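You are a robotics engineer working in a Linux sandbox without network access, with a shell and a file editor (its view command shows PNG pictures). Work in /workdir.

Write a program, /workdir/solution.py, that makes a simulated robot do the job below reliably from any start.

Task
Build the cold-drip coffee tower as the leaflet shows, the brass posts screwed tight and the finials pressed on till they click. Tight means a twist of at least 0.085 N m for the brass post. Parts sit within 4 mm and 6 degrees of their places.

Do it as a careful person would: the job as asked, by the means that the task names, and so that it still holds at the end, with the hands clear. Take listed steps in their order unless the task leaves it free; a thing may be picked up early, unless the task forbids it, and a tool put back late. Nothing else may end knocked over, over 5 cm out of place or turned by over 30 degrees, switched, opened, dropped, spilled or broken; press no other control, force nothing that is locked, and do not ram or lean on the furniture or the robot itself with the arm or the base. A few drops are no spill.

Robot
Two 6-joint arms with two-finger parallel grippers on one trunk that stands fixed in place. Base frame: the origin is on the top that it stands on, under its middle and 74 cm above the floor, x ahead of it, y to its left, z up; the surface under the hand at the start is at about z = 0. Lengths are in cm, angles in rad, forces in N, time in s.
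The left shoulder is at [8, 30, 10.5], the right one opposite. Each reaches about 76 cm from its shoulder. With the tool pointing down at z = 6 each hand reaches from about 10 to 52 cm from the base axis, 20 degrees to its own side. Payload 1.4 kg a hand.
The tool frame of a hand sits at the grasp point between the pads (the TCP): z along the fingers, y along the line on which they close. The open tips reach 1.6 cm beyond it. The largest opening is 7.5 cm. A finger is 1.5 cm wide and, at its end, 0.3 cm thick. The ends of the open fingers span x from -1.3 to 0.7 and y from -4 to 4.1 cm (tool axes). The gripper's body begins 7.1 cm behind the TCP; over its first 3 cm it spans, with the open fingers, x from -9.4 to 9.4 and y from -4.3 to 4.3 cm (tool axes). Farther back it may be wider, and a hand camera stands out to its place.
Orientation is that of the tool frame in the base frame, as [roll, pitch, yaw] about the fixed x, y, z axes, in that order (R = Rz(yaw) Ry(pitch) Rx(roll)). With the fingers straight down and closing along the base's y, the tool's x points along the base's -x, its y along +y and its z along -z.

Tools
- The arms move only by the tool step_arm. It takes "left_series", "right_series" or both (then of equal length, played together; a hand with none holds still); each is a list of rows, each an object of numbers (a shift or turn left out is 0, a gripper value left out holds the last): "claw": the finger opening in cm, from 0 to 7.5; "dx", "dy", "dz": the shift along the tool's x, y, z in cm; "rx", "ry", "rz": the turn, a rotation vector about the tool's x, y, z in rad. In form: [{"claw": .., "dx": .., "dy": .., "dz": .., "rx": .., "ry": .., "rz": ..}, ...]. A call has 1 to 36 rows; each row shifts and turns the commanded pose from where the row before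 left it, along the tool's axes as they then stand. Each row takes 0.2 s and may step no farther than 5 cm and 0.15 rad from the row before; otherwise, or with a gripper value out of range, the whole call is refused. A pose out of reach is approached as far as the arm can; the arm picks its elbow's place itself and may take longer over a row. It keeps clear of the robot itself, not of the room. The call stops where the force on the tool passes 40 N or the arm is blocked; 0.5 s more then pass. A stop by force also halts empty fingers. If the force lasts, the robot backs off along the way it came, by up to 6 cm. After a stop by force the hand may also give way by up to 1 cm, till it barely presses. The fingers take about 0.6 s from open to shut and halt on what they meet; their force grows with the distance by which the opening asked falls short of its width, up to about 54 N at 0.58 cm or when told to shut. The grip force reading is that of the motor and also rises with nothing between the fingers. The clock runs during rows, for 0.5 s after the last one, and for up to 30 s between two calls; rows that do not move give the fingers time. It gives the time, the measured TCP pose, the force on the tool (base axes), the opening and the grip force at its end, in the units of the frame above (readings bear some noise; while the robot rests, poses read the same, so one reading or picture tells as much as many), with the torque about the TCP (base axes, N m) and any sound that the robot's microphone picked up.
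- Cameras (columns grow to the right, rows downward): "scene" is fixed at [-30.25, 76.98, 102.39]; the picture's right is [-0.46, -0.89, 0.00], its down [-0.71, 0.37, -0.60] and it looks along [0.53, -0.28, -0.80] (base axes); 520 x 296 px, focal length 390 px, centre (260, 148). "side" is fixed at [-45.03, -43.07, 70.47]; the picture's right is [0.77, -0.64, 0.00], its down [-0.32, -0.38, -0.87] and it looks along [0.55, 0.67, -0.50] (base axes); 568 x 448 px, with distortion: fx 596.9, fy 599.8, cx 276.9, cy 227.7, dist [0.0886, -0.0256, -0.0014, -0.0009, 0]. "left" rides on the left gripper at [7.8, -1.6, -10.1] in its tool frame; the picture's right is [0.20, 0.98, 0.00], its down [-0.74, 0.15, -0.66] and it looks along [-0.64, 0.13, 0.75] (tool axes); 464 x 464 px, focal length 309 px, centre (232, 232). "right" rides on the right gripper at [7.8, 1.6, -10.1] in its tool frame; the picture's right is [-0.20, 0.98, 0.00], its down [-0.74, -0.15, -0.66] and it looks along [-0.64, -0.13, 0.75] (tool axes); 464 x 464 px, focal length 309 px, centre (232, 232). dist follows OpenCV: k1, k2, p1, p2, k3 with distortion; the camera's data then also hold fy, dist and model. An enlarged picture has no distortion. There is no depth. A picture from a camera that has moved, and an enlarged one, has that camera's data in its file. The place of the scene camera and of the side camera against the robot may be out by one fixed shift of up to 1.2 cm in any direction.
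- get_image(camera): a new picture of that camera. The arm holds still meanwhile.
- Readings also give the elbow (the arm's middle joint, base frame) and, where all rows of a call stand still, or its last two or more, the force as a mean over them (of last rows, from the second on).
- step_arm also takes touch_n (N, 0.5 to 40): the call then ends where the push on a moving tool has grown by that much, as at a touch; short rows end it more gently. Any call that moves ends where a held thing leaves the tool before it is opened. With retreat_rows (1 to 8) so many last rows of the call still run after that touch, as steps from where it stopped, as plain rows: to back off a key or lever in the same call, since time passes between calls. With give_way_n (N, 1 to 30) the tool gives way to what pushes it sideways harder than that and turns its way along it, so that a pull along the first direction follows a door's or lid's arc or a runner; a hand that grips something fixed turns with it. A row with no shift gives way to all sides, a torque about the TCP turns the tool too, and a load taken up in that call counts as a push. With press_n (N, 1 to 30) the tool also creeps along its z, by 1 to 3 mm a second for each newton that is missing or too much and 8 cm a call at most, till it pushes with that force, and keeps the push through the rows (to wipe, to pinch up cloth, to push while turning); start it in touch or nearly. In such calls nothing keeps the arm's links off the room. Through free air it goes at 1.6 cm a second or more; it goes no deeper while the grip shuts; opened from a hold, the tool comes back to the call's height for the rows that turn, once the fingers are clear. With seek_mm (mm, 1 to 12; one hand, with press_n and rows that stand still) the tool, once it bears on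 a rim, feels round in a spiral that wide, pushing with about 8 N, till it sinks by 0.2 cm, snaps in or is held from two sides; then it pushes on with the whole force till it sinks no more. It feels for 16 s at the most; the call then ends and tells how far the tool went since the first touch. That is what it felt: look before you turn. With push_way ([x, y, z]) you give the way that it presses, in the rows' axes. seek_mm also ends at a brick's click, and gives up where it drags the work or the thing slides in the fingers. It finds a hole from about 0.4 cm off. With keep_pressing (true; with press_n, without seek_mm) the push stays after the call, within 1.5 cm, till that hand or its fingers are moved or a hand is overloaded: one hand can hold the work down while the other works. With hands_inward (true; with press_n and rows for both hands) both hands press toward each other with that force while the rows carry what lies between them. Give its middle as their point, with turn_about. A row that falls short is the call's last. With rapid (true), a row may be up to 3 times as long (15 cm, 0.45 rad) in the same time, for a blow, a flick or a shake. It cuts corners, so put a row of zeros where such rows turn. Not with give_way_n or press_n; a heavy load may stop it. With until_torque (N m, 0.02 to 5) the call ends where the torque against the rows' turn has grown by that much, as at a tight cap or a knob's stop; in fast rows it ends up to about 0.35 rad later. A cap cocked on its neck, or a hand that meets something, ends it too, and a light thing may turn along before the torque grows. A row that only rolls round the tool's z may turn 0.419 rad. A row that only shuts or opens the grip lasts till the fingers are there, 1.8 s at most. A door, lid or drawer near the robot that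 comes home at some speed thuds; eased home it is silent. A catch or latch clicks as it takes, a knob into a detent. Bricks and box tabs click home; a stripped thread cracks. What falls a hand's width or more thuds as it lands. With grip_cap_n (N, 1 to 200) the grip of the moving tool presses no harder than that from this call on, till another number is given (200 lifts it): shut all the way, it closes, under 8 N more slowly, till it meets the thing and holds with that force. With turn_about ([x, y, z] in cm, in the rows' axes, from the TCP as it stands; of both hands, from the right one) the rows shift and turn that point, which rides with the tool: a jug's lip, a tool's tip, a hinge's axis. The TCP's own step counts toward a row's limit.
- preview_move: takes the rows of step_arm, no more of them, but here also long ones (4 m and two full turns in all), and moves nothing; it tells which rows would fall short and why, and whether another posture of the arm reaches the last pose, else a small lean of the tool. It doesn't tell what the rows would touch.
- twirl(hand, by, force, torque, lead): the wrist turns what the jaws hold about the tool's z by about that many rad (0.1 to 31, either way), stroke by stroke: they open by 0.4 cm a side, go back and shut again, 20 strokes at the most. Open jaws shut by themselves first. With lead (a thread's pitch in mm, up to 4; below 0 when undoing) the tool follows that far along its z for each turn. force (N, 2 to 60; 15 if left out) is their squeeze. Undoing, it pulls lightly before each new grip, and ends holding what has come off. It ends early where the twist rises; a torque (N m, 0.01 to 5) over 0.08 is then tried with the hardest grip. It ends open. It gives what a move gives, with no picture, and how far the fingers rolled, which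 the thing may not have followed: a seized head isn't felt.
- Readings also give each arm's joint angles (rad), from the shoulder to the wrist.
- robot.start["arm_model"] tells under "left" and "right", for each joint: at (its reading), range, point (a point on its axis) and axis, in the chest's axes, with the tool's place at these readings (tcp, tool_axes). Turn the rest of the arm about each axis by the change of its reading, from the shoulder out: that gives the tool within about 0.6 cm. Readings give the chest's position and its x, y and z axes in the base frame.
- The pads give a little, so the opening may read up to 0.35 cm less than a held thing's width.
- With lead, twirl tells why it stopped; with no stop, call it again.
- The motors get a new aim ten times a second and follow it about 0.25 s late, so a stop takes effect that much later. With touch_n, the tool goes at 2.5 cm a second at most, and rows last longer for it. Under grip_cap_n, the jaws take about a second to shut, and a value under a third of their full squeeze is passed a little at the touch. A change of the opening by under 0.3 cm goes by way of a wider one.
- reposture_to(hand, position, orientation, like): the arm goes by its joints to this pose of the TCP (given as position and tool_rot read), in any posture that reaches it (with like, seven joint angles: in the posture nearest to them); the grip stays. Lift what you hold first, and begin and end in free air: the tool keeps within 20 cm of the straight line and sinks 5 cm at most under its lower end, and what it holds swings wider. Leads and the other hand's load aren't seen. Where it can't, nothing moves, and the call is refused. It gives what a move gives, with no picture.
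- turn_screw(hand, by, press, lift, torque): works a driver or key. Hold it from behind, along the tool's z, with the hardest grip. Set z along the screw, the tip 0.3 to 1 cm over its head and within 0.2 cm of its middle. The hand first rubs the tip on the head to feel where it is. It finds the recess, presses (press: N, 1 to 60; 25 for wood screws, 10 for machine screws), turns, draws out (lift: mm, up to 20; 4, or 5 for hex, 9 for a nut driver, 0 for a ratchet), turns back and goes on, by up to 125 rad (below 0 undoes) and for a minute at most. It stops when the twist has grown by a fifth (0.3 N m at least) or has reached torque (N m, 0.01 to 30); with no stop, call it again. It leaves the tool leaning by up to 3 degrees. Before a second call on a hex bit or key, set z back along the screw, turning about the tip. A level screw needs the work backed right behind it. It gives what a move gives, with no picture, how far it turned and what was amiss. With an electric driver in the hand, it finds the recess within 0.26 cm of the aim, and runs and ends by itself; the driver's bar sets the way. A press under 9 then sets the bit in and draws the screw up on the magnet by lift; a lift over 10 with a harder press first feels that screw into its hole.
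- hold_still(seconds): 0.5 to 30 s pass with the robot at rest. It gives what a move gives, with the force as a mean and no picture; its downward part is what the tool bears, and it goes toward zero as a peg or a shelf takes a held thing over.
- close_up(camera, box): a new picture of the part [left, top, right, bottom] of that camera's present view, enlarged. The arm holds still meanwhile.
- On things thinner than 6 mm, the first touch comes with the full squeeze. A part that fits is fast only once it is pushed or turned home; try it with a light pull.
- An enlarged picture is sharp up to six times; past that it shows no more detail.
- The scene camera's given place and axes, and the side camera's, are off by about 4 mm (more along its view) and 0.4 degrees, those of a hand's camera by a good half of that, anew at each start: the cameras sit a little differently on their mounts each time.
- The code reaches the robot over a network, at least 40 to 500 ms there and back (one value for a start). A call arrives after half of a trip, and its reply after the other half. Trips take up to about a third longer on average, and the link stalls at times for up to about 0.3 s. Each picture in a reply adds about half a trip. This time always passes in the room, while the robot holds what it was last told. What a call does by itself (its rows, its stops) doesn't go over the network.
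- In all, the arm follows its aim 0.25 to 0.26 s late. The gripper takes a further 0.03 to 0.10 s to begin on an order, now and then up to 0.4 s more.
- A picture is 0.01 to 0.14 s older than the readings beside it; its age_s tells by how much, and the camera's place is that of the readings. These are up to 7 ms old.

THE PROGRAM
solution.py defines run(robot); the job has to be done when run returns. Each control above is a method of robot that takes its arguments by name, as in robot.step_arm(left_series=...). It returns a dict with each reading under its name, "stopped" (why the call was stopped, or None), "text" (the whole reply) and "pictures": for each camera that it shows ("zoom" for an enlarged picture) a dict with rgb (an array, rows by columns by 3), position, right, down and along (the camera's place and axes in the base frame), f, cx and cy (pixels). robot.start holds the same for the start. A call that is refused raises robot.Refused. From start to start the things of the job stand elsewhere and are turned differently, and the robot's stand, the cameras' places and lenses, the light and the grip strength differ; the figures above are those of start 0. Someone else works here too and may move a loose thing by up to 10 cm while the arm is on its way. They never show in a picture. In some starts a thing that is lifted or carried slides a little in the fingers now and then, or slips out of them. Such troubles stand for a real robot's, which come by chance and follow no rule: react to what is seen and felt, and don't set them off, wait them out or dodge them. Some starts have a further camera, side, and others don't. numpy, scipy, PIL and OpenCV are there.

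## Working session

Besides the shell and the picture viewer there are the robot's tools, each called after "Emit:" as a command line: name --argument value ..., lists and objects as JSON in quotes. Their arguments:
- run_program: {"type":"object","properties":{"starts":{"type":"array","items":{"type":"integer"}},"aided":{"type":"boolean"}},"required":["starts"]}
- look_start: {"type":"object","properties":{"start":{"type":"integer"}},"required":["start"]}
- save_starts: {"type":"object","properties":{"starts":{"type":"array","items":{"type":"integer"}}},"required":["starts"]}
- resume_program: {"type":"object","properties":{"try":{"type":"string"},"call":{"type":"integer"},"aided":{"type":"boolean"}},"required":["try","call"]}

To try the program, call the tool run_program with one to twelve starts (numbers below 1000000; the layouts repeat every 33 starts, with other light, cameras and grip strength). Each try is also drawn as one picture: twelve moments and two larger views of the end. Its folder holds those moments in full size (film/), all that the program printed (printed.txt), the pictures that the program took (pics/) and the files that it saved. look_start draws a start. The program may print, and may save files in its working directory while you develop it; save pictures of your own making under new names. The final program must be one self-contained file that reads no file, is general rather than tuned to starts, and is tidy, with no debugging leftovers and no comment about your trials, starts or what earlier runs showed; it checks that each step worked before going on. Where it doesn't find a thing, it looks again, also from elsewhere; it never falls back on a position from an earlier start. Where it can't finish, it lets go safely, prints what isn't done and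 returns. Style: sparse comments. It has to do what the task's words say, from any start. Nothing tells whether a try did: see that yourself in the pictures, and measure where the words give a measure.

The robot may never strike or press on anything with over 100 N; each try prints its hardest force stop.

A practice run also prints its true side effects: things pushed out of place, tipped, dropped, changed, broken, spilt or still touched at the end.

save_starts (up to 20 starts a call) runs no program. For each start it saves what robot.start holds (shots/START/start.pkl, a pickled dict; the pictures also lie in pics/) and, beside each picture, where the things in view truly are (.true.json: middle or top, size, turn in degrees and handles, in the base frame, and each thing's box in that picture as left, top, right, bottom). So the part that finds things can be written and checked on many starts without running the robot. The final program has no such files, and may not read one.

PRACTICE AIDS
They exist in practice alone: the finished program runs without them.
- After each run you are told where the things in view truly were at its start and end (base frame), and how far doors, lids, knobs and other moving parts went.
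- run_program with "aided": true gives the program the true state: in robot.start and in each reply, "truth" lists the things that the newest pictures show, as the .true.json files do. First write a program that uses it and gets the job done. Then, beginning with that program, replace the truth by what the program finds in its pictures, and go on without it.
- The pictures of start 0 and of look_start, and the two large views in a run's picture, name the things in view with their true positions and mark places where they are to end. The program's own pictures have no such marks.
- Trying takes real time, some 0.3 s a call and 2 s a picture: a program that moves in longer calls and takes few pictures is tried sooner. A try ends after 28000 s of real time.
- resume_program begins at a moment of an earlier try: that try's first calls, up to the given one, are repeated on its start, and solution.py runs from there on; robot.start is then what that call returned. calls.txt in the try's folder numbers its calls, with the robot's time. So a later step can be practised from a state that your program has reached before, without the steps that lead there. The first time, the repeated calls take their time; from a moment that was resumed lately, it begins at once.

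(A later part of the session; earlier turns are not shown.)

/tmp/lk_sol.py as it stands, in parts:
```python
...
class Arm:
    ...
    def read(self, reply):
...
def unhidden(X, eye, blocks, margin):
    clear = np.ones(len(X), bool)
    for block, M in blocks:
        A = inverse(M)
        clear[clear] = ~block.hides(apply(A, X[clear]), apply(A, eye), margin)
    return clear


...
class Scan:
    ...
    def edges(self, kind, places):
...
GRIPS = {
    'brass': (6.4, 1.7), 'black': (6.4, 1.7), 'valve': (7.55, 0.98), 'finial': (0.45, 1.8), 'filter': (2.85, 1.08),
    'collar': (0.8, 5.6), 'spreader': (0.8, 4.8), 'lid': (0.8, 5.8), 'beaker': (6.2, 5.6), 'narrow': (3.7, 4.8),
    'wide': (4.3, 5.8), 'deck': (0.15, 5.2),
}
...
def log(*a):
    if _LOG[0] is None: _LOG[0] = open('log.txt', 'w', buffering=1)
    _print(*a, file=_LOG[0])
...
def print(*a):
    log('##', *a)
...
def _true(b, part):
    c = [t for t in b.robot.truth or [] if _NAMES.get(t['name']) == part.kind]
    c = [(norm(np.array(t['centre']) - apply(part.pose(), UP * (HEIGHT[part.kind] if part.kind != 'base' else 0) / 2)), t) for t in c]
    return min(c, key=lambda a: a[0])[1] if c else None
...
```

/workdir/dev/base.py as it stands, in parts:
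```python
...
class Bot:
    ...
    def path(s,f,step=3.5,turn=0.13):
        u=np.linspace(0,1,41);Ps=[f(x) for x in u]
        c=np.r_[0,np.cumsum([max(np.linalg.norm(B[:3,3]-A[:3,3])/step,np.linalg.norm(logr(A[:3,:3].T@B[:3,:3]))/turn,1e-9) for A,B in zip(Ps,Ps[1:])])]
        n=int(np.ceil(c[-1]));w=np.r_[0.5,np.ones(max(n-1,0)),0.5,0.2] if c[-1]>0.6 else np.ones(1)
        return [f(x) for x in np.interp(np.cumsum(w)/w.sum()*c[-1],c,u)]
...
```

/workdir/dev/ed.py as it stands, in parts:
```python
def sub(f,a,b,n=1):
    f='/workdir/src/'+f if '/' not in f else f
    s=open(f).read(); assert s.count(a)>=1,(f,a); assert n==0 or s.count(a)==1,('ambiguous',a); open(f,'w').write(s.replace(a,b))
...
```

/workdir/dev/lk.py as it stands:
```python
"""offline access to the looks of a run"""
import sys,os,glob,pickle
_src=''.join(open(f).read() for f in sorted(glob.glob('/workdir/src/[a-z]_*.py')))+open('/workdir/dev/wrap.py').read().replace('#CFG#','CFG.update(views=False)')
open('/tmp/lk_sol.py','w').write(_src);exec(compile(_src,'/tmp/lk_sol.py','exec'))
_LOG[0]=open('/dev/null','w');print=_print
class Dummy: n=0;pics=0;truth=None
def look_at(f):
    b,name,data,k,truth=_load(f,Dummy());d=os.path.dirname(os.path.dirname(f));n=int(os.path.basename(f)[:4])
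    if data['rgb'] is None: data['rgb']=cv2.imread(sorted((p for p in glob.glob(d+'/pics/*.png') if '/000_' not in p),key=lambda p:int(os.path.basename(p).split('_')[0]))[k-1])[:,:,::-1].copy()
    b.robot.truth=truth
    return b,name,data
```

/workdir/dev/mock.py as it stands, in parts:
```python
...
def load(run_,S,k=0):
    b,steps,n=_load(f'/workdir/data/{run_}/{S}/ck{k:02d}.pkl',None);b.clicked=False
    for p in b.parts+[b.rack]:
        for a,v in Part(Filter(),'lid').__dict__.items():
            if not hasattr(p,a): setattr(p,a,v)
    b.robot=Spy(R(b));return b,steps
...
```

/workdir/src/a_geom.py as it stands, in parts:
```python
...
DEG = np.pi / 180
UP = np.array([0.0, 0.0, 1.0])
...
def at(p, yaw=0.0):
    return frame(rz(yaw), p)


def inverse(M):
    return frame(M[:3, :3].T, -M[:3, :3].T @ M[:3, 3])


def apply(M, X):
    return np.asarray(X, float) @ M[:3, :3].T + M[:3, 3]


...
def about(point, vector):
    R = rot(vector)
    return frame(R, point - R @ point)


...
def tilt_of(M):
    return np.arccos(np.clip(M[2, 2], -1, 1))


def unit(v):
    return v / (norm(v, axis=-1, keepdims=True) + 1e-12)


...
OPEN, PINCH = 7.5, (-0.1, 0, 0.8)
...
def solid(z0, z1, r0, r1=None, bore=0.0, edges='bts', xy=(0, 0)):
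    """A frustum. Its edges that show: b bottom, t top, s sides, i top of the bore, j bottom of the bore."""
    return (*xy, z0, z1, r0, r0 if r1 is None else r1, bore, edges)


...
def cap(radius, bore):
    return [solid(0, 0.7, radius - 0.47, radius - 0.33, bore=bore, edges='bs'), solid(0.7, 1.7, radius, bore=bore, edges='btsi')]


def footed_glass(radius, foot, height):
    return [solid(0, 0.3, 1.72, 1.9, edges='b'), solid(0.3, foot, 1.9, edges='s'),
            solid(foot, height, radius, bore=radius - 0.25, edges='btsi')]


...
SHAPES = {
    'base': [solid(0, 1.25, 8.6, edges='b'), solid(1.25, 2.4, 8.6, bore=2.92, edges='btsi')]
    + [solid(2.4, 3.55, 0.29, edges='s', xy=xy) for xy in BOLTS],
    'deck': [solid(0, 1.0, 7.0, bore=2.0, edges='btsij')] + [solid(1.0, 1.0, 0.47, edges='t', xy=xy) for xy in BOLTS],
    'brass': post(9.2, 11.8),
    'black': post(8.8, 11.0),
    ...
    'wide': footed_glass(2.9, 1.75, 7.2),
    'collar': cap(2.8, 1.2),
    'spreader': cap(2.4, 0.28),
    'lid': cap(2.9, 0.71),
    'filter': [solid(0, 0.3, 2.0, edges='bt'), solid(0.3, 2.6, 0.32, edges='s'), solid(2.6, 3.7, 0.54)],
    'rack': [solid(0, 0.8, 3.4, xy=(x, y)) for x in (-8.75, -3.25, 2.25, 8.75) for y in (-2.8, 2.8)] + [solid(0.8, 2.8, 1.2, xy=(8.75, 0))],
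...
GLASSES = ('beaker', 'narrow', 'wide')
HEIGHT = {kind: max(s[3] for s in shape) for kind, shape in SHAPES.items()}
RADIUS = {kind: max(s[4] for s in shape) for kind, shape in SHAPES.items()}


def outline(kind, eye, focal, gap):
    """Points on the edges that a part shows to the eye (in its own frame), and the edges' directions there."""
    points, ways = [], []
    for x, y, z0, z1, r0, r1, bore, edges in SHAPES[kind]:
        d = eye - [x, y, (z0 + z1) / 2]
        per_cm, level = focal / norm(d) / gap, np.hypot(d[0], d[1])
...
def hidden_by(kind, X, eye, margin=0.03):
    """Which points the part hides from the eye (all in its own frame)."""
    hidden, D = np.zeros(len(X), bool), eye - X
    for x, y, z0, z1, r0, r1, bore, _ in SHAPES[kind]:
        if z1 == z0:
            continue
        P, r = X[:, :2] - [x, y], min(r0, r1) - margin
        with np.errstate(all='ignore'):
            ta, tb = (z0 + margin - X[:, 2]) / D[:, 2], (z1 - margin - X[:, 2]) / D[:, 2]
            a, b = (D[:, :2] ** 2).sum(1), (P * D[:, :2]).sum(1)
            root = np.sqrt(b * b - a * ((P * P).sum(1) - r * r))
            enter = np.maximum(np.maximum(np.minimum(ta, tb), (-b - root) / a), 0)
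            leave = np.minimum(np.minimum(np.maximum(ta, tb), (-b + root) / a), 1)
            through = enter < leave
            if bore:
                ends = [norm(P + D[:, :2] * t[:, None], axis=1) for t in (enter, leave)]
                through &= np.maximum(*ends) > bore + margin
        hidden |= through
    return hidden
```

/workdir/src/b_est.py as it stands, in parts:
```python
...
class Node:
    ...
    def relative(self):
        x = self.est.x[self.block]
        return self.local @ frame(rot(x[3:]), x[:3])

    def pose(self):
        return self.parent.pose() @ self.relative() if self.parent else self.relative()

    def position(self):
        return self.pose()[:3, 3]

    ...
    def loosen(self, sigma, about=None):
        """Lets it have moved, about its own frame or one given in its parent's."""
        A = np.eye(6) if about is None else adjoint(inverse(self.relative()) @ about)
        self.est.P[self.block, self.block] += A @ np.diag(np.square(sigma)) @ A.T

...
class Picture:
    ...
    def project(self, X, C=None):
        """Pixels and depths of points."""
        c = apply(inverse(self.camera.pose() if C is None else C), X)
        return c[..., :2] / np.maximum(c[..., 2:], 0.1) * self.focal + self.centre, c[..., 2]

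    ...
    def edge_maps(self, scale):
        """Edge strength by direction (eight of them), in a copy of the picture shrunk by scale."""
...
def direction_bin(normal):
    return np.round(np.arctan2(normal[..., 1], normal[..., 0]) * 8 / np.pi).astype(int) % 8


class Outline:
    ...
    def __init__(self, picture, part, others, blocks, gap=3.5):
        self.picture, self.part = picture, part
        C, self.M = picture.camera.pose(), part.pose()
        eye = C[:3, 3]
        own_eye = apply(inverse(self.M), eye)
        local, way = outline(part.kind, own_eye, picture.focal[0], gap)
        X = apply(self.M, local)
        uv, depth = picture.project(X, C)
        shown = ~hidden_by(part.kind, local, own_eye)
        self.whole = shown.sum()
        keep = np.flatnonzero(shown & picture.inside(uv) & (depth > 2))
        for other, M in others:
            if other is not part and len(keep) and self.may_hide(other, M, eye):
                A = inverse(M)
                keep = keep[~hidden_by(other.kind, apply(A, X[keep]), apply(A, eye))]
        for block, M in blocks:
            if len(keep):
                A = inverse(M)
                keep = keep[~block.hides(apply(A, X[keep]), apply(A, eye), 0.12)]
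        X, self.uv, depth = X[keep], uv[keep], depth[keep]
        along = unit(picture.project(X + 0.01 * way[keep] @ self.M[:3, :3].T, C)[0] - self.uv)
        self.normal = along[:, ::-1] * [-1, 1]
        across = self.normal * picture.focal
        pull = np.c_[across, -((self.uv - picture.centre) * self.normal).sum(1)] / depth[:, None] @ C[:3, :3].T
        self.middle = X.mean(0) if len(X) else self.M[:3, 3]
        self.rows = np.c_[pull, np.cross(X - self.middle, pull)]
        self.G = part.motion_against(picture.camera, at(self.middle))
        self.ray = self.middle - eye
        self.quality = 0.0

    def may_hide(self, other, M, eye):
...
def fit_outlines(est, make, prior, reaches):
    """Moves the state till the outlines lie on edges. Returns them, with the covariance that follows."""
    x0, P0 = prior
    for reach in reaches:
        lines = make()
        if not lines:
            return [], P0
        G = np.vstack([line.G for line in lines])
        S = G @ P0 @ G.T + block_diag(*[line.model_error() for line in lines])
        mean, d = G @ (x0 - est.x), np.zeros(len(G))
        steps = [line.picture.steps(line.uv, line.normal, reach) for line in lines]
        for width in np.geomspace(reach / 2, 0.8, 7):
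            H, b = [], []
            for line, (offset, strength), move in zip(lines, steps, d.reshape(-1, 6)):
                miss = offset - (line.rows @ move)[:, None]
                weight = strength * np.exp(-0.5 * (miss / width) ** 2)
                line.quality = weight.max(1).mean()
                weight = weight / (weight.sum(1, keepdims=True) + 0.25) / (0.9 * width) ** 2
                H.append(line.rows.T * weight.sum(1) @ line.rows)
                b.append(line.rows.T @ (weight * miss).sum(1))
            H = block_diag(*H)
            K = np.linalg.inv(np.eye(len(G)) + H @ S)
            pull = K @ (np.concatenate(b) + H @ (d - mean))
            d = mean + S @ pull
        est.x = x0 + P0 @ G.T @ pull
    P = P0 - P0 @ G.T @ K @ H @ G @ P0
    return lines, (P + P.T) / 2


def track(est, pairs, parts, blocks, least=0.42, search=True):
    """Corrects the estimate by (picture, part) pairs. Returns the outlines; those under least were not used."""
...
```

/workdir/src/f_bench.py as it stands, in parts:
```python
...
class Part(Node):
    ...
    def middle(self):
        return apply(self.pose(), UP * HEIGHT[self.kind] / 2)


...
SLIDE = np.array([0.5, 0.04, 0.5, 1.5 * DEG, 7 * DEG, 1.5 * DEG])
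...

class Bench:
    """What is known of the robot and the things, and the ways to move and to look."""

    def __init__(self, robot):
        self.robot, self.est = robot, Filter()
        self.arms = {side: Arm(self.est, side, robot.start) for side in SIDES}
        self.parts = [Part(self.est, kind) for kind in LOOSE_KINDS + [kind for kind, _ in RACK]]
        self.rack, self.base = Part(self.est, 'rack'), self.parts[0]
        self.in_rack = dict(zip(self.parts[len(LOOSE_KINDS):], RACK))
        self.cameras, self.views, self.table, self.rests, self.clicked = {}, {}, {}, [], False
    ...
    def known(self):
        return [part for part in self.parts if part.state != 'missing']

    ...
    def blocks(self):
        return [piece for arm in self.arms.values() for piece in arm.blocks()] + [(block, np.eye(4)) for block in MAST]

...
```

```bash
cd /workdir; export OMP_NUM_THREADS=1; cp -r src src_bak_023; cat dev/ed.py; python - <<'E'
exec(open('/workdir/dev/ed.py').read())
# shapes
sub('a_geom.py',"solid(0, 0.7, radius - 0.47, radius - 0.33, bore=bore, edges='bs')","solid(0, 0.7, radius - 0.51, radius - 0.33, bore=bore, edges='bs')")
sub('a_geom.py',"solid(0, 0.3, 1.72, 1.9, edges='b')","solid(0, 0.3, 1.79, 1.9, edges='b')")
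sub('a_geom.py',"'collar': cap(2.8, 1.2),\n    'spreader': cap(2.4, 0.28),\n    'lid': cap(2.9, 0.71),","'collar': cap(2.8, 1.22),\n    'spreader': cap(2.4, 0.31),\n    'lid': cap(2.9, 0.73),")
sub('a_geom.py',"solid(0.3, 2.6, 0.32, edges='s')","solid(0.3, 2.6, 0.3, edges='s')")
sub('a_geom.py','''RADIUS = {kind: max(s[4] for s in shape) for kind, shape in SHAPES.items()}
''','''RADIUS = {kind: max(s[4] for s in shape) for kind, shape in SHAPES.items()}
LYING = {'valve': 93.4 * DEG, 'filter': 113.2 * DEG, **dict.fromkeys(('brass', 'black', 'finial', *GLASSES), 90 * DEG)}


def lift_of(kind, tilt):
    """The height of a part's origin when it is tilted and touches the table."""
    return max(r * np.sin(tilt) - z * np.cos(tilt) for s in SHAPES[kind] for z, r in zip(s[2:4], s[4:6]))
''')
sub('a_geom.py','''        hidden |= through
    return hidden
''','''        hidden |= through
    return hidden


def on_silhouette(kind, X, way, eye):
    aside = 0.15 * unit(np.cross(way, X - eye))
    return ~(hidden_by(kind, 2 * (X + aside) - eye, eye) & hidden_by(kind, 2 * (X - aside) - eye, eye))
''')
sub('b_est.py','''        self.ray = self.middle - eye
        self.quality = 0.0
''','''        self.ray, self.quality, self.shares = self.middle - eye, 0.0, np.ones(len(X))
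        if part.kind == 'collar':  # black on black hardly shows
            self.shares[~on_silhouette(part.kind, local[keep], way[keep], own_eye)] = 0.15
''')
sub('b_est.py',"line.quality = weight.max(1).mean()","line.quality = np.average(weight.max(1), weights=line.shares)")
sub('f_bench.py','''class Bench:
''','''def best_slide(picture, part, blocks):
    """The motion between the fingers, in the tool's frame, after which a held part's outline lies best on edges."""
    M, tool = part.relative(), part.parent.pose()
    C = inverse(tool) @ picture.camera.pose()
    eye = apply(inverse(M), C[:3, 3])
    X, way = outline(part.kind, eye, norm(eye), 0.25)
    shown = ~hidden_by(part.kind, X, eye) & unhidden(apply(tool @ M, X), picture.camera.position(), blocks, 0.1)
    X, way, scale = X[shown], way[shown], 2 ** int(np.log2(picture.focal[0] / 130))
    steps = np.array(list(itertools.product(np.arange(-3.3, 1, 0.15), np.arange(-0.9, 1, 0.15))))
    shifts, maps, best = steps @ [M[:3, 2], np.cross(M[:3, 2], (0, 1, 0))], picture.edge_maps(scale), (0, np.eye(4))
    for angle in np.arange(-24, 25, 2) * DEG:
        turn = about(PINCH, (0, angle, 0))
        here, ahead = (picture.project(apply(turn @ M, points), C)[0] for points in (X, X + 0.01 * way))
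        uv = picture.project(apply(turn @ M, X) + shifts[:, None], C)[0]
        x, y = np.moveaxis(np.clip(uv / scale, 0, np.array(maps.shape[:0:-1]) - 1).astype(int), -1, 0)
        seen = ((uv > 0) & (uv < picture.size)).all(-1)
        strength = maps[direction_bin((ahead - here)[:, ::-1] * [-1, 1]), y, x] * seen
        scores = strength.sum(1) / np.maximum(seen.sum(1), 0.6 * len(X) + 1) - 0.01 * norm(steps, axis=1) - 0.05 * abs(angle)
        if scores.max() > best[0]:
            best = scores.max(), at(shifts[np.argmax(scores)]) @ turn
    return best[1]


class Bench:
''')
E
cat > dev/slide_eval.py <<'E'
exec(open('/workdir/dev/lk.py').read())
import re
part_=int(sys.argv[1]);out=[]
for f in sorted(glob.glob('/workdir/data/02[23]/*/log.txt'))[part_::2]:
    d=os.path.dirname(f)
    for l in open(f):
        m=re.match(r'\s+(\d+) look (left|right) f(\d+) .*[a-z]H:',l)
        if not m: continue
        b,name,data=look_at(d+'/looks/%04d.pkl'%int(m.group(1)));part=b.arms[name].load
        if not part: continue
        pic=Picture(b.cameras[name],data);blocks=b.blocks();x,P,local=b.est.x,b.est.P,part.local;R0=part.relative();res=[]
        t0=time.process_time();move=best_slide(pic,part,blocks);t0=time.process_time()-t0
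        for mv,sg in ((np.eye(4),0),(np.eye(4),1),(move,0.4)):
            b.est.x,b.est.P,part.local=x.copy(),P.copy(),mv@local
            part.loosen(sg*SLIDE,at(PINCH));ls=track(b.est,[(pic,part)],b.known(),blocks)
            R=part.relative();t=_true(b,part)
            res.append((sum(l.quality for l in ls),sum(len(l.uv)/l.whole for l in ls),norm(apply(R,UP*GRIPS[part.kind][0])-apply(R0,UP*GRIPS[part.kind][0])),np.arccos(min(1,R[:3,2]@R0[:3,2]))/DEG,tilt_of(part.pose())/DEG-(t['tilt'] if t else 0),norm(part.middle()-t['centre']) if t else 9))
        out.append((d[-6:],int(m.group(1)),part.kind,data['f'],np.array(res),t0))
pickle.dump(out,open('/tmp/slide%d.pkl'%part_,'wb'))
E
(python dev/slide_eval.py 0 & python dev/slide_eval.py 1; wait) 2>&1 | tail
```

```text
def sub(f,a,b,n=1):
    f='/workdir/src/'+f if '/' not in f else f
    s=open(f).read(); assert s.count(a)>=1,(f,a); assert n==0 or s.count(a)==1,('ambiguous',a); open(f,'w').write(s.replace(a,b))
def between(f,a,b,new):
    f='/workdir/src/'+f if '/' not in f else f
    s=open(f).read(); assert s.count(a)==1,(f,a,s.count(a)); i=s.index(a); j=s.index(b,i+len(a)) if b else len(s); open(f,'w').write(s[:i]+new+s[j:])
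```

```bash
cd /workdir; export OMP_NUM_THREADS=1; cat > /tmp/t.py <<'E'
import pickle,numpy as np
np.set_printoptions(precision=2,suppress=True,linewidth=200)
R=pickle.load(open('/tmp/slide0.pkl','rb'))+pickle.load(open('/tmp/slide1.pkl','rb'))
print(len(R),np.mean([r[5] for r in R]))
for k in sorted({r[2] for r in R}):
    for z in (0,1):
        q=np.array([r[4][:,0] for r in R if r[2]==k and (r[3]>400)==z])
        if len(q): print('%-9s'%k,z,len(q),'still',np.percentile(q[:,0],[2,10,50,90]),'local gain',np.percentile(q[:,1]-q[:,0],[50,90,98]),'grid gain',np.percentile(q[:,2]-q[:,0],[50,90,98]))
for r in sorted(R,key=lambda r:r[:2]):
    q=r[4][:,0]
    if q.max()>q[0]+0.04: print(r[0],r[1],r[2],int(r[3]),*['| q%.2f v%.2f d%.1f a%.0f te%.0f e%.1f'%tuple(x) for x in r[4]])
E
python /tmp/t.py
```

```text
1268 0.09639509857413205
beaker    0 30 still [0.5  0.59 0.84 0.86] local gain [-0.    0.    0.13] grid gain [-0.    0.    0.13]
beaker    1 72 still [0.59 0.65 0.77 0.83] local gain [-0.18  0.    0.01] grid gain [0.   0.01 0.01]
black     0 47 still [0.7  0.76 0.82 0.88] local gain [0.02 0.07 0.09] grid gain [0.02 0.05 0.07]
black     1 115 still [0.72 0.77 0.89 0.97] local gain [-0.01  0.03  0.06] grid gain [-0.    0.03  0.06]
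brass     0 75 still [0.37 0.74 0.86 0.9 ] local gain [0.   0.01 0.02] grid gain [0.   0.01 0.39]
brass     1 200 still [0.4  0.74 0.83 0.89] local gain [-0.18  0.01  0.12] grid gain [-0.    0.01  0.11]
collar    0 31 still [0.65 0.67 0.73 0.85] local gain [0.   0.01 0.01] grid gain [0.   0.01 0.01]
collar    1 32 still [0.49 0.51 0.58 0.63] local gain [-0.    0.01  0.02] grid gain [-0.    0.01  0.02]
deck      0 34 still [0.84 0.85 0.88 0.91] local gain [-0.  0.  0.] grid gain [0.   0.   0.01]
deck      1 65 still [0.78 0.82 0.85 0.88] local gain [-0.    0.    0.01] grid gain [0.   0.   0.01]
filter    0 20 still [0.69 0.73 0.78 0.81] local gain [0.   0.01 0.02] grid gain [0.   0.01 0.02]
filter    1 37 still [0.62 0.64 0.76 0.78] local gain [-0.01  0.    0.01] grid gain [0.   0.01 0.04]
finial    0 192 still [0.03 0.14 0.61 0.88] local gain [0.   0.07 0.28] grid gain [-0.01  0.21  0.49]
finial    1 98 still [0.28 0.67 0.82 0.88] local gain [0.   0.01 0.02] grid gain [0.   0.01 0.03]
lid       0 6 still [0.75 0.76 0.79 0.81] local gain [-0.    0.    0.01] grid gain [-0.  0.  0.]
lid       1 27 still [0.6  0.62 0.63 0.65] local gain [-0.  0.  0.] grid gain [-0.    0.    0.01]
narrow    0 24 still [0.51 0.52 0.6  0.66] local gain [-0.    0.01  0.01] grid gain [-0.01  0.    0.01]
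narrow    1 49 still [0.46 0.49 0.56 0.67] local gain [-0.03  0.04  0.07] grid gain [-0.02  0.04  0.06]
spreader  0 21 still [0.38 0.71 0.75 0.79] local gain [0.   0.01 0.35] grid gain [-0.    0.01  0.34]
spreader  1 46 still [0.47 0.48 0.54 0.78] local gain [-0.    0.02  0.04] grid gain [-0.    0.02  0.05]
valve     0 6 still [0.8  0.8  0.81 0.82] local gain [0.   0.01 0.01] grid gain [0.   0.01 0.01]
valve     1 22 still [0.77 0.83 0.87 0.9 ] local gain [0.   0.02 0.08] grid gain [0.   0.05 0.1 ]
wide      0 6 still [0.58 0.59 0.62 0.63] local gain [0. 0. 0.] grid gain [0.   0.01 0.01]
wide      1 13 still [0.62 0.63 0.68 0.7 ] local gain [0.01 0.09 0.1 ] grid gain [0.05 0.08 0.1 ]
/022/2 341 black 309 | q0.82 v0.73 d0.2 a2 te-1 e0.2 | q0.87 v0.73 d0.4 a3 te-2 e0.4 | q0.87 v0.73 d0.3 a3 te-2 e0.4
/022/2 362 black 309 | q0.81 v0.73 d0.2 a1 te2 e0.1 | q0.89 v0.73 d0.6 a5 te5 e0.4 | q0.88 v0.73 d0.5 a4 te5 e0.4
/022/2 365 black 772 | q0.84 v0.35 d0.2 a2 te-3 e0.2 | q0.90 v0.35 d0.5 a4 te-0 e0.2 | q0.89 v0.35 d0.4 a3 te-1 e0.2
/022/2 385 black 309 | q0.77 v0.73 d0.1 a2 te2 e0.1 | q0.83 v0.73 d0.5 a5 te5 e0.3 | q0.81 v0.73 d0.4 a4 te4 e0.2
/022/2 388 black 772 | q0.71 v0.35 d0.2 a1 te-4 e0.1 | q0.76 v0.34 d0.4 a4 te-1 e0.2 | q0.76 v0.35 d0.3 a4 te-1 e0.1
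/022/2 425 deck 423 | q0.34 v0.70 d0.0 a0 te-2 e0.4 | q0.83 v0.71 d0.2 a2 te-0 e0.3 | q0.83 v0.71 d0.2 a1 te-0 e0.3
/022/2 465 finial 309 | q0.15 v0.65 d0.0 a0 te2 e33.4 | q0.61 v0.74 d0.9 a8 te10 e33.2 | q0.62 v0.80 d1.2 a10 te12 e33.1
/022/2 468 finial 309 | q0.48 v0.77 d0.1 a0 te22 e20.3 | q0.45 v0.74 d0.2 a2 te20 e20.4 | q0.53 v0.48 d1.0 a3 te19 e20.7
/022/2 476 finial 309 | q0.03 v0.80 d0.0 a0 te3 e44.4 | q0.03 v0.80 d0.0 a0 te3 e44.4 | q0.15 v1.00 d2.3 a10 te7 e43.5
/022/2 477 finial 309 | q0.03 v0.82 d0.0 a0 te3 e44.4 | q0.04 v0.83 d0.0 a0 te3 e44.4 | q0.20 v1.00 d2.3 a10 te7 e43.5
/022/2 479 finial 309 | q0.04 v0.82 d0.0 a0 te3 e44.4 | q0.04 v0.80 d0.0 a0 te3 e44.4 | q0.29 v1.00 d2.5 a10 te7 e43.9
/022/2 480 finial 309 | q0.03 v0.73 d0.0 a0 te3 e44.4 | q0.03 v0.73 d0.0 a0 te3 e44.4 | q0.39 v0.38 d2.5 a10 te7 e43.9
/022/2 482 finial 309 | q0.04 v0.79 d0.0 a0 te3 e44.5 | q0.04 v0.79 d0.0 a0 te3 e44.5 | q0.76 v0.31 d4.5 a19 te16 e42.2
/022/2 483 finial 309 | q0.04 v0.76 d0.0 a0 te3 e44.5 | q0.04 v0.74 d0.0 a0 te3 e44.5 | q0.70 v0.30 d4.6 a19 te16 e42.2
/022/2 485 finial 309 | q0.04 v0.85 d0.0 a0 te3 e44.5 | q0.04 v0.83 d0.0 a0 te3 e44.5 | q0.73 v0.32 d4.4 a19 te16 e42.6
/022/2 486 finial 309 | q0.04 v0.76 d0.0 a0 te3 e44.5 | q0.73 v0.52 d3.5 a6 te9 e45.6 | q0.44 v0.30 d4.4 a19 te16 e42.4
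/022/2 489 finial 309 | q0.03 v0.53 d0.0 a0 te13 e26.5 | q0.04 v0.52 d0.0 a0 te13 e26.5 | q0.25 v0.71 d3.4 a8 te21 e24.3
/022/2 490 finial 309 | q0.03 v0.53 d0.0 a0 te13 e26.5 | q0.03 v0.52 d0.0 a0 te13 e26.5 | q0.25 v0.68 d3.4 a10 te23 e24.3
/022/2 492 finial 309 | q0.12 v0.54 d0.0 a0 te9 e24.8 | q0.12 v0.52 d0.0 a0 te9 e24.8 | q0.38 v0.43 d1.3 a0 te9 e25.2
/022/2 493 finial 309 | q0.05 v0.54 d0.0 a0 te9 e24.8 | q0.13 v0.56 d0.0 a0 te9 e24.8 | q0.40 v0.43 d1.3 a0 te9 e25.2
/022/3 386 black 309 | q0.80 v0.74 d0.1 a1 te1 e0.3 | q0.88 v0.73 d0.4 a4 te4 e0.5 | q0.77 v0.71 d0.3 a5 te5 e0.5
/022/3 416 black 772 | q0.84 v0.34 d0.0 a0 te-1 e0.3 | q0.87 v0.34 d0.2 a2 te1 e0.4 | q0.88 v0.34 d0.2 a1 te0 e0.4
/022/4 266 narrow 717 | q0.53 v0.53 d0.0 a0 te-1 e0.2 | q0.57 v0.53 d0.1 a1 te-0 e0.3 | q0.57 v0.53 d0.1 a1 te-0 e0.3
/022/4 460 finial 309 | q0.47 v0.71 d0.1 a0 te0 e33.5 | q0.73 v0.62 d0.4 a7 te7 e33.6 | q0.88 v0.67 d0.1 a17 te16 e33.6
/022/4 461 finial 309 | q0.73 v0.65 d0.0 a0 te9 e33.6 | q0.88 v0.67 d0.1 a8 te16 e33.6 | q0.86 v0.70 d0.2 a8 te16 e33.6
/022/4 486 finial 309 | q0.32 v0.70 d0.0 a0 te1 e33.1 | q0.49 v0.71 d0.3 a2 te2 e33.1 | q0.73 v0.56 d0.4 a9 te10 e33.3
/022/4 487 finial 309 | q0.50 v0.82 d0.2 a1 te10 e32.9 | q0.78 v0.80 d0.2 a2 te11 e33.0 | q0.81 v0.73 d0.3 a9 te19 e33.2
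/022/4 489 finial 309 | q0.65 v0.78 d0.0 a0 te41 e29.9 | q0.75 v0.71 d0.9 a1 te41 e29.6 | q0.49 v0.76 d0.8 a3 te44 e29.5
/022/4 490 finial 309 | q0.70 v0.77 d0.0 a1 te44 e29.8 | q0.66 v0.57 d0.7 a5 te40 e29.5 | q0.78 v0.42 d0.9 a6 te39 e29.3
/022/4 492 finial 309 | q0.71 v0.75 d0.1 a1 te1 e33.8 | q0.75 v0.75 d0.2 a4 te4 e33.8 | q0.45 v0.66 d0.5 a8 te8 e34.0
/022/6 266 narrow 677 | q0.56 v0.39 d0.0 a0 te0 e0.3 | q0.64 v0.34 d0.2 a2 te2 e0.3 | q0.41 v0.47 d0.1 a4 te4 e0.4
/022/6 323 black 309 | q0.81 v0.75 d0.1 a1 te0 e0.5 | q0.87 v0.73 d0.3 a3 te2 e0.7 | q0.86 v0.73 d0.3 a3 te1 e0.6
/022/6 369 black 772 | q0.77 v0.35 d0.0 a0 te0 e0.3 | q0.82 v0.36 d0.3 a0 te0 e0.5 | q0.79 v0.36 d0.2 a1 te1 e0.4
/022/6 459 finial 309 | q0.57 v0.67 d0.0 a0 te1 e39.2 | q0.74 v0.65 d0.2 a8 te9 e39.2 | q0.44 v0.80 d1.1 a22 te22 e38.8
/022/6 462 finial 309 | q0.41 v0.65 d0.0 a0 te25 e29.2 | q0.57 v0.67 d0.2 a5 te22 e29.1 | q0.58 v0.87 d1.3 a12 te38 e29.2
/022/6 468 finial 309 | q0.51 v0.69 d0.0 a0 te12 e31.9 | q0.52 v0.71 d0.0 a2 te13 e31.9 | q0.63 v0.85 d1.0 a19 te30 e32.1
/022/6 470 finial 309 | q0.48 v0.69 d0.0 a0 te0 e18.8 | q0.53 v0.65 d0.3 a8 te8 e18.9 | q0.58 v0.85 d1.0 a19 te19 e18.4
/022/6 473 finial 772 | q0.08 v0.64 d0.0 a0 te1 e16.3 | q0.08 v0.64 d0.0 a0 te1 e16.3 | q0.14 v0.56 d0.4 a24 te25 e16.8
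/022/6 474 finial 309 | q0.19 v0.56 d0.0 a0 te1 e16.3 | q0.20 v0.57 d0.0 a0 te1 e16.3 | q0.29 v0.43 d1.0 a20 te21 e16.7
/022/6 497 finial 309 | q0.37 v0.59 d0.0 a0 te0 e40.5 | q0.47 v0.59 d0.5 a12 te12 e40.6 | q0.44 v0.62 d0.8 a17 te17 e40.8
/022/6 500 finial 309 | q0.35 v0.69 d0.0 a0 te9 e22.8 | q0.37 v0.79 d0.0 a0 te9 e22.8 | q0.49 v1.00 d1.7 a17 te26 e21.6
/022/6 501 finial 309 | q0.38 v0.69 d0.0 a0 te9 e22.7 | q0.37 v0.76 d0.0 a0 te9 e22.7 | q0.51 v0.98 d1.7 a18 te27 e21.6
/022/7 315 spreader 772 | q0.51 v0.75 d0.0 a0 te0 e0.5 | q0.49 v0.75 d0.1 a1 te1 e0.4 | q0.56 v0.75 d0.2 a2 te2 e0.4
/022/7 350 black 309 | q0.82 v0.75 d0.1 a2 te1 e0.6 | q0.85 v0.73 d0.3 a2 te1 e0.7 | q0.89 v0.72 d0.5 a5 te4 e0.9
/022/7 390 black 309 | q0.81 v0.74 d0.1 a1 te1 e0.4 | q0.86 v0.74 d0.3 a2 te3 e0.5 | q0.86 v0.74 d0.3 a2 te3 e0.5
/022/7 393 black 772 | q0.83 v0.35 d0.1 a0 te-2 e0.4 | q0.88 v0.36 d0.2 a3 te0 e0.4 | q0.87 v0.35 d0.2 a2 te-0 e0.4
/022/7 465 finial 309 | q0.26 v0.63 d0.0 a0 te1 e40.2 | q0.85 v0.58 d0.2 a12 te13 e40.3 | q0.85 v0.59 d0.2 a14 te14 e40.4
/022/7 485 finial 309 | q0.52 v0.63 d0.0 a0 te1 e40.1 | q0.53 v0.71 d0.3 a7 te8 e40.0 | q0.57 v0.71 d0.4 a8 te9 e39.9
/022/7 494 finial 309 | q0.51 v0.62 d0.0 a0 te17 e25.3 | q0.65 v0.64 d0.1 a8 te24 e25.2 | q0.63 v0.67 d0.2 a7 te24 e25.3
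/022/7 499 finial 598 | q0.28 v0.65 d0.0 a0 te17 e26.0 | q0.07 v0.47 d0.0 a0 te17 e26.0 | q0.38 v0.43 d0.9 a2 te18 e26.8
/022/7 517 finial 309 | q0.55 v0.57 d0.0 a0 te17 e35.9 | q0.83 v0.57 d0.1 a13 te30 e35.9 | q0.61 v0.76 d1.0 a13 te30 e35.9
/022/7 520 finial 309 | q0.69 v0.61 d0.0 a0 te29 e32.2 | q0.79 v0.59 d0.3 a7 te35 e32.0 | q0.62 v0.78 d0.4 a3 te31 e32.3
/022/7 521 finial 309 | q0.39 v0.70 d0.0 a0 te36 e32.1 | q0.40 v0.43 d0.0 a0 te36 e32.1 | q0.67 v0.63 d0.2 a9 te28 e32.2
/022/7 523 finial 309 | q0.45 v0.68 d0.1 a0 te24 e28.1 | q0.43 v0.66 d0.1 a2 te21 e28.0 | q0.52 v0.81 d1.0 a2 te26 e27.6
/022/7 531 finial 309 | q0.42 v0.73 d0.0 a0 te27 e21.8 | q0.53 v0.42 d0.4 a4 te24 e21.9 | q0.51 v0.75 d0.6 a3 te25 e21.9
/022/7 532 finial 309 | q0.31 v0.81 d0.0 a0 te27 e21.8 | q0.49 v0.86 d0.8 a6 te29 e21.3 | q0.36 v0.71 d0.7 a2 te25 e21.8
/022/7 540 finial 309 | q0.06 v0.87 d0.0 a0 te47 e30.5 | q0.07 v0.92 d0.0 a0 te47 e30.5 | q0.24 v1.00 d3.2 a0 te47 e27.3
/022/7 541 finial 309 | q0.05 v0.87 d0.0 a0 te47 e30.5 | q0.08 v0.93 d0.0 a0 te47 e30.5 | q0.26 v1.00 d3.2 a0 te47 e27.3
/022/7 543 finial 309 | q0.12 v0.88 d0.0 a0 te42 e31.5 | q0.11 v0.74 d0.0 a0 te42 e31.5 | q0.33 v0.80 d0.7 a0 te42 e31.9
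/022/7 544 finial 309 | q0.06 v0.87 d0.0 a0 te42 e31.5 | q0.07 v0.82 d0.0 a0 te42 e31.5 | q0.26 v0.81 d0.7 a0 te42 e31.9
/022/7 546 finial 309 | q0.07 v0.87 d0.0 a0 te40 e30.4 | q0.08 v0.89 d0.0 a0 te40 e30.4 | q0.28 v0.78 d0.7 a0 te40 e30.9
/022/7 548 finial 309 | q0.04 v0.88 d0.0 a0 te2 e50.4 | q0.10 v0.92 d0.0 a0 te2 e50.4 | q0.29 v0.94 d3.4 a12 te14 e49.1
/022/7 549 finial 309 | q0.09 v0.92 d0.0 a0 te2 e50.4 | q0.09 v0.94 d0.0 a0 te2 e50.4 | q0.18 v1.00 d3.4 a12 te14 e49.1
/022/8 281 narrow 674 | q0.55 v0.35 d0.0 a0 te-4 e0.3 | q0.50 v0.35 d0.1 a1 te-3 e0.3 | q0.61 v0.35 d0.1 a3 te-2 e0.2
/022/8 355 black 309 | q0.83 v0.76 d0.2 a1 te1 e0.4 | q0.87 v0.75 d0.3 a3 te2 e0.5 | q0.87 v0.75 d0.3 a3 te1 e0.5
/022/8 376 black 309 | q0.84 v0.75 d0.2 a1 te1 e0.4 | q0.88 v0.74 d0.4 a3 te4 e0.7 | q0.89 v0.74 d0.5 a4 te4 e0.7
/022/8 397 black 309 | q0.82 v0.74 d0.1 a1 te0 e0.4 | q0.87 v0.73 d0.5 a4 te3 e0.7 | q0.87 v0.72 d0.4 a4 te3 e0.7
/022/8 400 black 772 | q0.73 v0.34 d0.2 a1 te-3 e0.5 | q0.82 v0.36 d0.4 a5 te1 e0.4 | q0.82 v0.35 d0.4 a4 te-0 e0.4
/022/8 480 finial 309 | q0.50 v0.63 d0.0 a0 te25 e31.5 | q0.56 v0.66 d0.1 a8 te33 e31.5 | q0.52 v0.66 d0.1 a8 te33 e31.5
/022/8 483 finial 309 | q0.45 v0.65 d0.1 a1 te6 e54.2 | q0.50 v0.68 d0.4 a7 te2 e54.3 | q0.32 v0.81 d0.9 a12 te17 e53.4
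/022/8 486 finial 309 | q0.40 v0.70 d0.0 a0 te27 e43.5 | q0.46 v0.67 d0.3 a2 te24 e43.6 | q0.39 v0.63 d0.7 a22 te5 e43.7
/022/8 492 finial 309 | q0.58 v0.67 d0.0 a0 te6 e37.1 | q0.64 v0.69 d0.1 a3 te4 e37.1 | q0.63 v0.67 d0.0 a3 te4 e37.1
/022/8 494 finial 309 | q0.14 v0.69 d0.0 a0 te19 e37.5 | q0.37 v0.70 d0.0 a0 te19 e37.5 | q0.33 v0.90 d0.9 a14 te6 e36.9
022/12 290 narrow 732 | q0.47 v0.35 d0.1 a0 te-1 e0.2 | q0.54 v0.35 d0.2 a3 te2 e0.3 | q0.53 v0.35 d0.2 a3 te2 e0.3
022/12 292 narrow 717 | q0.48 v0.35 d0.0 a0 te0 e0.1 | q0.51 v0.35 d0.2 a3 te3 e0.3 | q0.52 v0.35 d0.2 a3 te3 e0.3
022/12 354 black 309 | q0.86 v0.71 d0.1 a1 te1 e0.3 | q0.89 v0.71 d0.3 a2 te2 e0.4 | q0.91 v0.70 d0.5 a4 te4 e0.6
022/12 459 finial 309 | q0.64 v0.66 d0.0 a0 te-3 e0.1 | q0.69 v0.65 d0.0 a3 te-0 e0.1 | q0.47 v0.87 d1.2 a16 te12 e0.9
022/12 481 finial 309 | q0.55 v0.64 d0.0 a0 te0 e0.4 | q0.63 v0.63 d0.1 a5 te1 e0.4 | q0.21 v1.00 d3.3 a12 te8 e3.6
022/12 489 finial 309 | q0.14 v0.63 d0.0 a0 te-50 e0.4 | q0.14 v0.67 d0.0 a0 te-50 e0.4 | q0.37 v0.50 d0.9 a12 te-38 e0.6
022/12 491 finial 309 | q0.19 v0.56 d0.0 a0 te-49 e0.4 | q0.12 v0.59 d0.0 a0 te-49 e0.4 | q0.30 v0.59 d1.2 a10 te-39 e0.9
022/12 492 finial 309 | q0.17 v0.55 d0.0 a0 te-49 e0.5 | q0.16 v0.58 d0.0 a0 te-49 e0.5 | q0.33 v0.80 d1.4 a12 te-37 e1.0
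022/12 494 finial 309 | q0.35 v0.59 d0.0 a0 te-49 e0.5 | q0.16 v0.67 d0.0 a0 te-49 e0.5 | q0.55 v0.44 d1.0 a9 te-40 e0.7
022/12 500 finial 309 | q0.22 v0.50 d0.0 a0 te-50 e0.5 | q0.24 v0.50 d0.0 a0 te-50 e0.5 | q0.35 v0.56 d0.8 a12 te-38 e0.8
022/12 501 finial 309 | q0.16 v0.64 d0.0 a0 te-50 e0.5 | q0.21 v0.59 d0.0 a0 te-50 e0.5 | q0.24 v0.79 d1.3 a10 te-40 e0.8
022/12 503 finial 309 | q0.16 v0.64 d0.0 a0 te-49 e0.4 | q0.15 v0.70 d0.0 a0 te-49 e0.4 | q0.49 v0.55 d0.9 a9 te-41 e0.7
022/12 507 finial 309 | q0.20 v0.68 d0.0 a0 te-49 e0.5 | q0.19 v0.67 d0.0 a0 te-49 e0.5 | q0.26 v0.69 d1.4 a12 te-37 e0.8
023/14 195 beaker 309 | q0.47 v0.91 d0.4 a2 te2 e0.3 | q0.77 v0.90 d0.6 a1 te0 e0.2 | q0.77 v0.90 d0.6 a1 te0 e0.2
023/14 291 narrow 717 | q0.45 v0.52 d0.0 a0 te-1 e0.2 | q0.50 v0.51 d0.1 a1 te-0 e0.2 | q0.50 v0.51 d0.1 a1 te-0 e0.2
023/14 339 spreader 309 | q0.18 v0.90 d0.0 a0 te-1 e0.6 | q0.75 v0.79 d0.7 a2 te1 e0.4 | q0.75 v0.80 d0.7 a2 te1 e0.4
023/14 361 black 309 | q0.82 v0.69 d0.2 a1 te-0 e0.4 | q0.89 v0.69 d0.5 a4 te3 e0.7 | q0.88 v0.68 d0.5 a4 te2 e0.7
023/14 386 black 309 | q0.80 v0.68 d0.1 a1 te1 e0.3 | q0.87 v0.68 d0.5 a5 te4 e0.6 | q0.87 v0.68 d0.5 a4 te4 e0.6
023/14 389 black 772 | q0.78 v0.35 d0.2 a1 te-3 e0.5 | q0.90 v0.35 d0.4 a5 te1 e0.4 | q0.88 v0.35 d0.4 a4 te-0 e0.4
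023/14 699 finial 309 | q0.82 v0.67 d0.0 a0 te-1 e0.2 | q0.92 v0.67 d0.0 a4 te3 e0.1 | q0.92 v0.68 d0.0 a4 te3 e0.1
023/14 702 finial 309 | q0.77 v0.68 d0.1 a1 te-2 e0.1 | q0.89 v0.68 d0.2 a7 te4 e0.1 | q0.82 v0.68 d0.3 a3 te1 e0.1
023/15 469 black 772 | q0.82 v0.35 d0.0 a0 te0 e0.1 | q0.87 v0.36 d0.2 a1 te1 e0.2 | q0.87 v0.36 d0.2 a1 te1 e0.2
023/15 593 wide 671 | q0.65 v0.36 d0.0 a1 te-1 e0.2 | q0.69 v0.36 d0.1 a2 te0 e0.3 | q0.72 v0.36 d0.1 a3 te1 e0.2
023/15 617 valve 772 | q0.75 v0.28 d0.1 a1 te-1 e0.1 | q0.84 v0.30 d0.5 a2 te1 e0.4 | q0.81 v0.29 d0.4 a1 te-1 e0.3
023/17 519 wide 677 | q0.65 v0.35 d0.0 a0 te0 e0.2 | q0.40 v0.35 d0.0 a0 te0 e0.2 | q0.70 v0.35 d0.0 a3 te2 e0.1
023/17 521 wide 674 | q0.62 v0.35 d0.0 a1 te-1 e0.2 | q0.72 v0.35 d0.1 a2 te0 e0.2 | q0.73 v0.35 d0.1 a2 te0 e0.2
023/18 273 narrow 680 | q0.58 v0.36 d0.0 a1 te0 e0.2 | q0.59 v0.37 d0.1 a2 te2 e0.2 | q0.62 v0.37 d0.1 a2 te2 e0.2
023/18 279 narrow 697 | q0.48 v0.37 d0.0 a0 te-4 e0.4 | q0.42 v0.37 d0.4 a3 te-2 e0.4 | q0.53 v0.37 d0.2 a2 te-2 e0.3
023/18 529 wide 693 | q0.69 v0.35 d0.0 a1 te-1 e0.2 | q0.37 v0.31 d0.0 a0 te-1 e0.2 | q0.78 v0.35 d0.0 a3 te1 e0.2
023/18 531 wide 683 | q0.70 v0.35 d0.0 a0 te0 e0.1 | q0.71 v0.35 d0.0 a1 te2 e0.1 | q0.78 v0.35 d0.0 a3 te3 e0.1
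023/18 533 wide 693 | q0.74 v0.35 d0.0 a1 te-0 e0.2 | q0.74 v0.35 d0.1 a1 te0 e0.2 | q0.78 v0.35 d0.1 a2 te1 e0.2
023/18 535 wide 690 | q0.70 v0.35 d0.0 a0 te-1 e0.2 | q0.78 v0.35 d0.1 a1 te0 e0.2 | q0.73 v0.35 d0.2 a2 te1 e0.1
023/19 368 spreader 776 | q0.47 v0.78 d0.0 a0 te-1 e0.3 | q0.51 v0.79 d0.0 a1 te0 e0.3 | q0.51 v0.79 d0.1 a1 te0 e0.3
023/19 389 black 309 | q0.85 v0.75 d0.1 a1 te1 e0.4 | q0.87 v0.75 d0.2 a1 te1 e0.5 | q0.91 v0.73 d0.4 a4 te4 e0.7
023/19 440 black 772 | q0.79 v0.34 d0.0 a0 te0 e0.4 | q0.83 v0.35 d0.2 a1 te1 e0.4 | q0.84 v0.35 d0.2 a0 te0 e0.5
023/19 639 valve 772 | q0.78 v0.26 d0.1 a1 te-0 e0.2 | q0.76 v0.28 d0.7 a2 te1 e0.4 | q0.90 v0.27 d0.6 a2 te0 e0.4
023/19 641 valve 772 | q0.83 v0.27 d0.1 a0 te-0 e0.3 | q0.91 v0.27 d0.4 a0 te-1 e0.4 | q0.90 v0.26 d0.3 a2 te0 e0.4
023/20 401 black 309 | q0.81 v0.67 d0.1 a1 te0 e0.3 | q0.86 v0.68 d0.3 a3 te2 e0.4 | q0.87 v0.68 d0.3 a3 te2 e0.4
023/20 429 black 309 | q0.70 v0.65 d0.1 a1 te1 e0.3 | q0.80 v0.66 d0.5 a5 te4 e0.6 | q0.70 v0.66 d0.1 a1 te1 e0.3
023/20 432 black 772 | q0.71 v0.35 d0.2 a1 te-3 e0.4 | q0.77 v0.34 d0.4 a4 te-0 e0.3 | q0.75 v0.34 d0.4 a3 te-2 e0.3
023/22 103 brass 772 | q0.29 v0.32 d0.0 a0 te-14 e2.2 | q0.43 v0.34 d0.5 a1 te-14 e1.8 | q0.40 v0.34 d0.6 a4 te-14 e2.5
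023/22 114 brass 772 | q0.40 v0.34 d0.0 a0 te-19 e2.0 | q0.42 v0.33 d0.3 a5 te-18 e2.3 | q0.46 v0.36 d0.5 a5 te-17 e1.5
023/22 115 brass 309 | q0.50 v0.94 d1.3 a2 te-20 e0.8 | q0.51 v0.94 d1.3 a3 te-20 e0.8 | q0.89 v0.80 d2.0 a23 te0 e0.1
023/22 117 brass 772 | q0.46 v0.39 d0.0 a0 te-20 e0.9 | q0.58 v0.44 d1.0 a6 te-14 e0.5 | q0.55 v0.48 d1.1 a6 te-15 e0.4
023/23 312 filter 629 | q0.68 v0.80 d0.0 a1 te0 e0.7 | q0.54 v0.83 d0.5 a1 te0 e0.3 | q0.72 v0.80 d0.1 a1 te1 e0.7
023/23 316 filter 632 | q0.68 v0.81 d0.0 a0 te-1 e0.7 | q0.55 v0.83 d0.5 a2 te1 e0.3 | q0.73 v0.80 d0.0 a1 te-0 e0.7
023/23 361 black 309 | q0.83 v0.73 d0.1 a1 te1 e0.5 | q0.87 v0.73 d0.3 a3 te3 e0.7 | q0.88 v0.72 d0.3 a2 te2 e0.7
023/23 387 black 309 | q0.84 v0.75 d0.0 a1 te0 e0.6 | q0.88 v0.74 d0.2 a2 te2 e0.7 | q0.89 v0.73 d0.4 a4 te4 e0.9
023/23 410 black 309 | q0.77 v0.74 d0.0 a1 te0 e0.7 | q0.79 v0.72 d0.2 a2 te1 e0.8 | q0.81 v0.73 d0.2 a3 te2 e0.8
023/23 535 wide 714 | q0.63 v0.35 d0.1 a1 te-1 e0.5 | q0.63 v0.35 d0.0 a2 te0 e0.5 | q0.71 v0.35 d0.0 a3 te1 e0.5
023/23 537 wide 707 | q0.63 v0.35 d0.0 a0 te0 e0.6 | q0.72 v0.35 d0.1 a3 te3 e0.5 | q0.71 v0.35 d0.0 a3 te3 e0.5
023/24 149 brass 309 | q0.52 v0.74 d0.2 a2 te2 e12.2 | q0.53 v0.75 d0.8 a2 te2 e12.5 | q0.77 v0.90 d2.0 a5 te4 e11.1
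023/24 152 brass 772 | q0.18 v0.32 d0.0 a0 te3 e8.8 | q0.46 v0.30 d1.5 a11 te9 e9.7 | q0.48 v0.48 d3.1 a10 te8 e9.6
023/24 154 brass 772 | q0.21 v0.34 d0.0 a0 te2 e9.1 | q0.52 v0.34 d0.5 a11 te9 e9.6 | q0.81 v0.29 d0.4 a17 te14 e9.4
023/24 156 brass 772 | q0.35 v0.38 d0.0 a0 te3 e9.1 | q0.40 v0.39 d0.0 a0 te3 e9.1 | q0.83 v0.24 d1.0 a20 te17 e8.9
023/24 157 brass 309 | q0.37 v0.70 d0.0 a0 te3 e9.1 | q0.37 v0.71 d0.0 a0 te3 e9.1 | q0.75 v0.65 d3.2 a22 te18 e9.3
023/24 160 brass 309 | q0.38 v0.70 d0.0 a0 te1 e11.7 | q0.40 v0.71 d0.0 a0 te1 e11.7 | q0.77 v0.68 d3.2 a22 te22 e10.4
023/24 161 brass 309 | q0.34 v0.77 d0.0 a0 te1 e11.7 | q0.33 v0.79 d0.0 a0 te1 e11.7 | q0.76 v0.73 d3.1 a19 te20 e10.5
023/24 163 brass 309 | q0.73 v0.61 d2.0 a20 te21 e11.0 | q0.74 v0.61 d1.9 a20 te21 e11.0 | q0.81 v0.67 d3.0 a20 te21 e10.9
023/24 165 brass 309 | q0.80 v0.61 d0.2 a0 te2 e48.3 | q0.69 v0.72 d2.5 a5 te6 e48.3 | q0.96 v0.65 d0.9 a0 te2 e48.0
023/24 168 brass 772 | q0.79 v0.24 d0.3 a0 te0 e48.4 | q0.97 v0.23 d0.5 a1 te1 e48.2 | q0.95 v0.24 d0.7 a2 te2 e48.2
```

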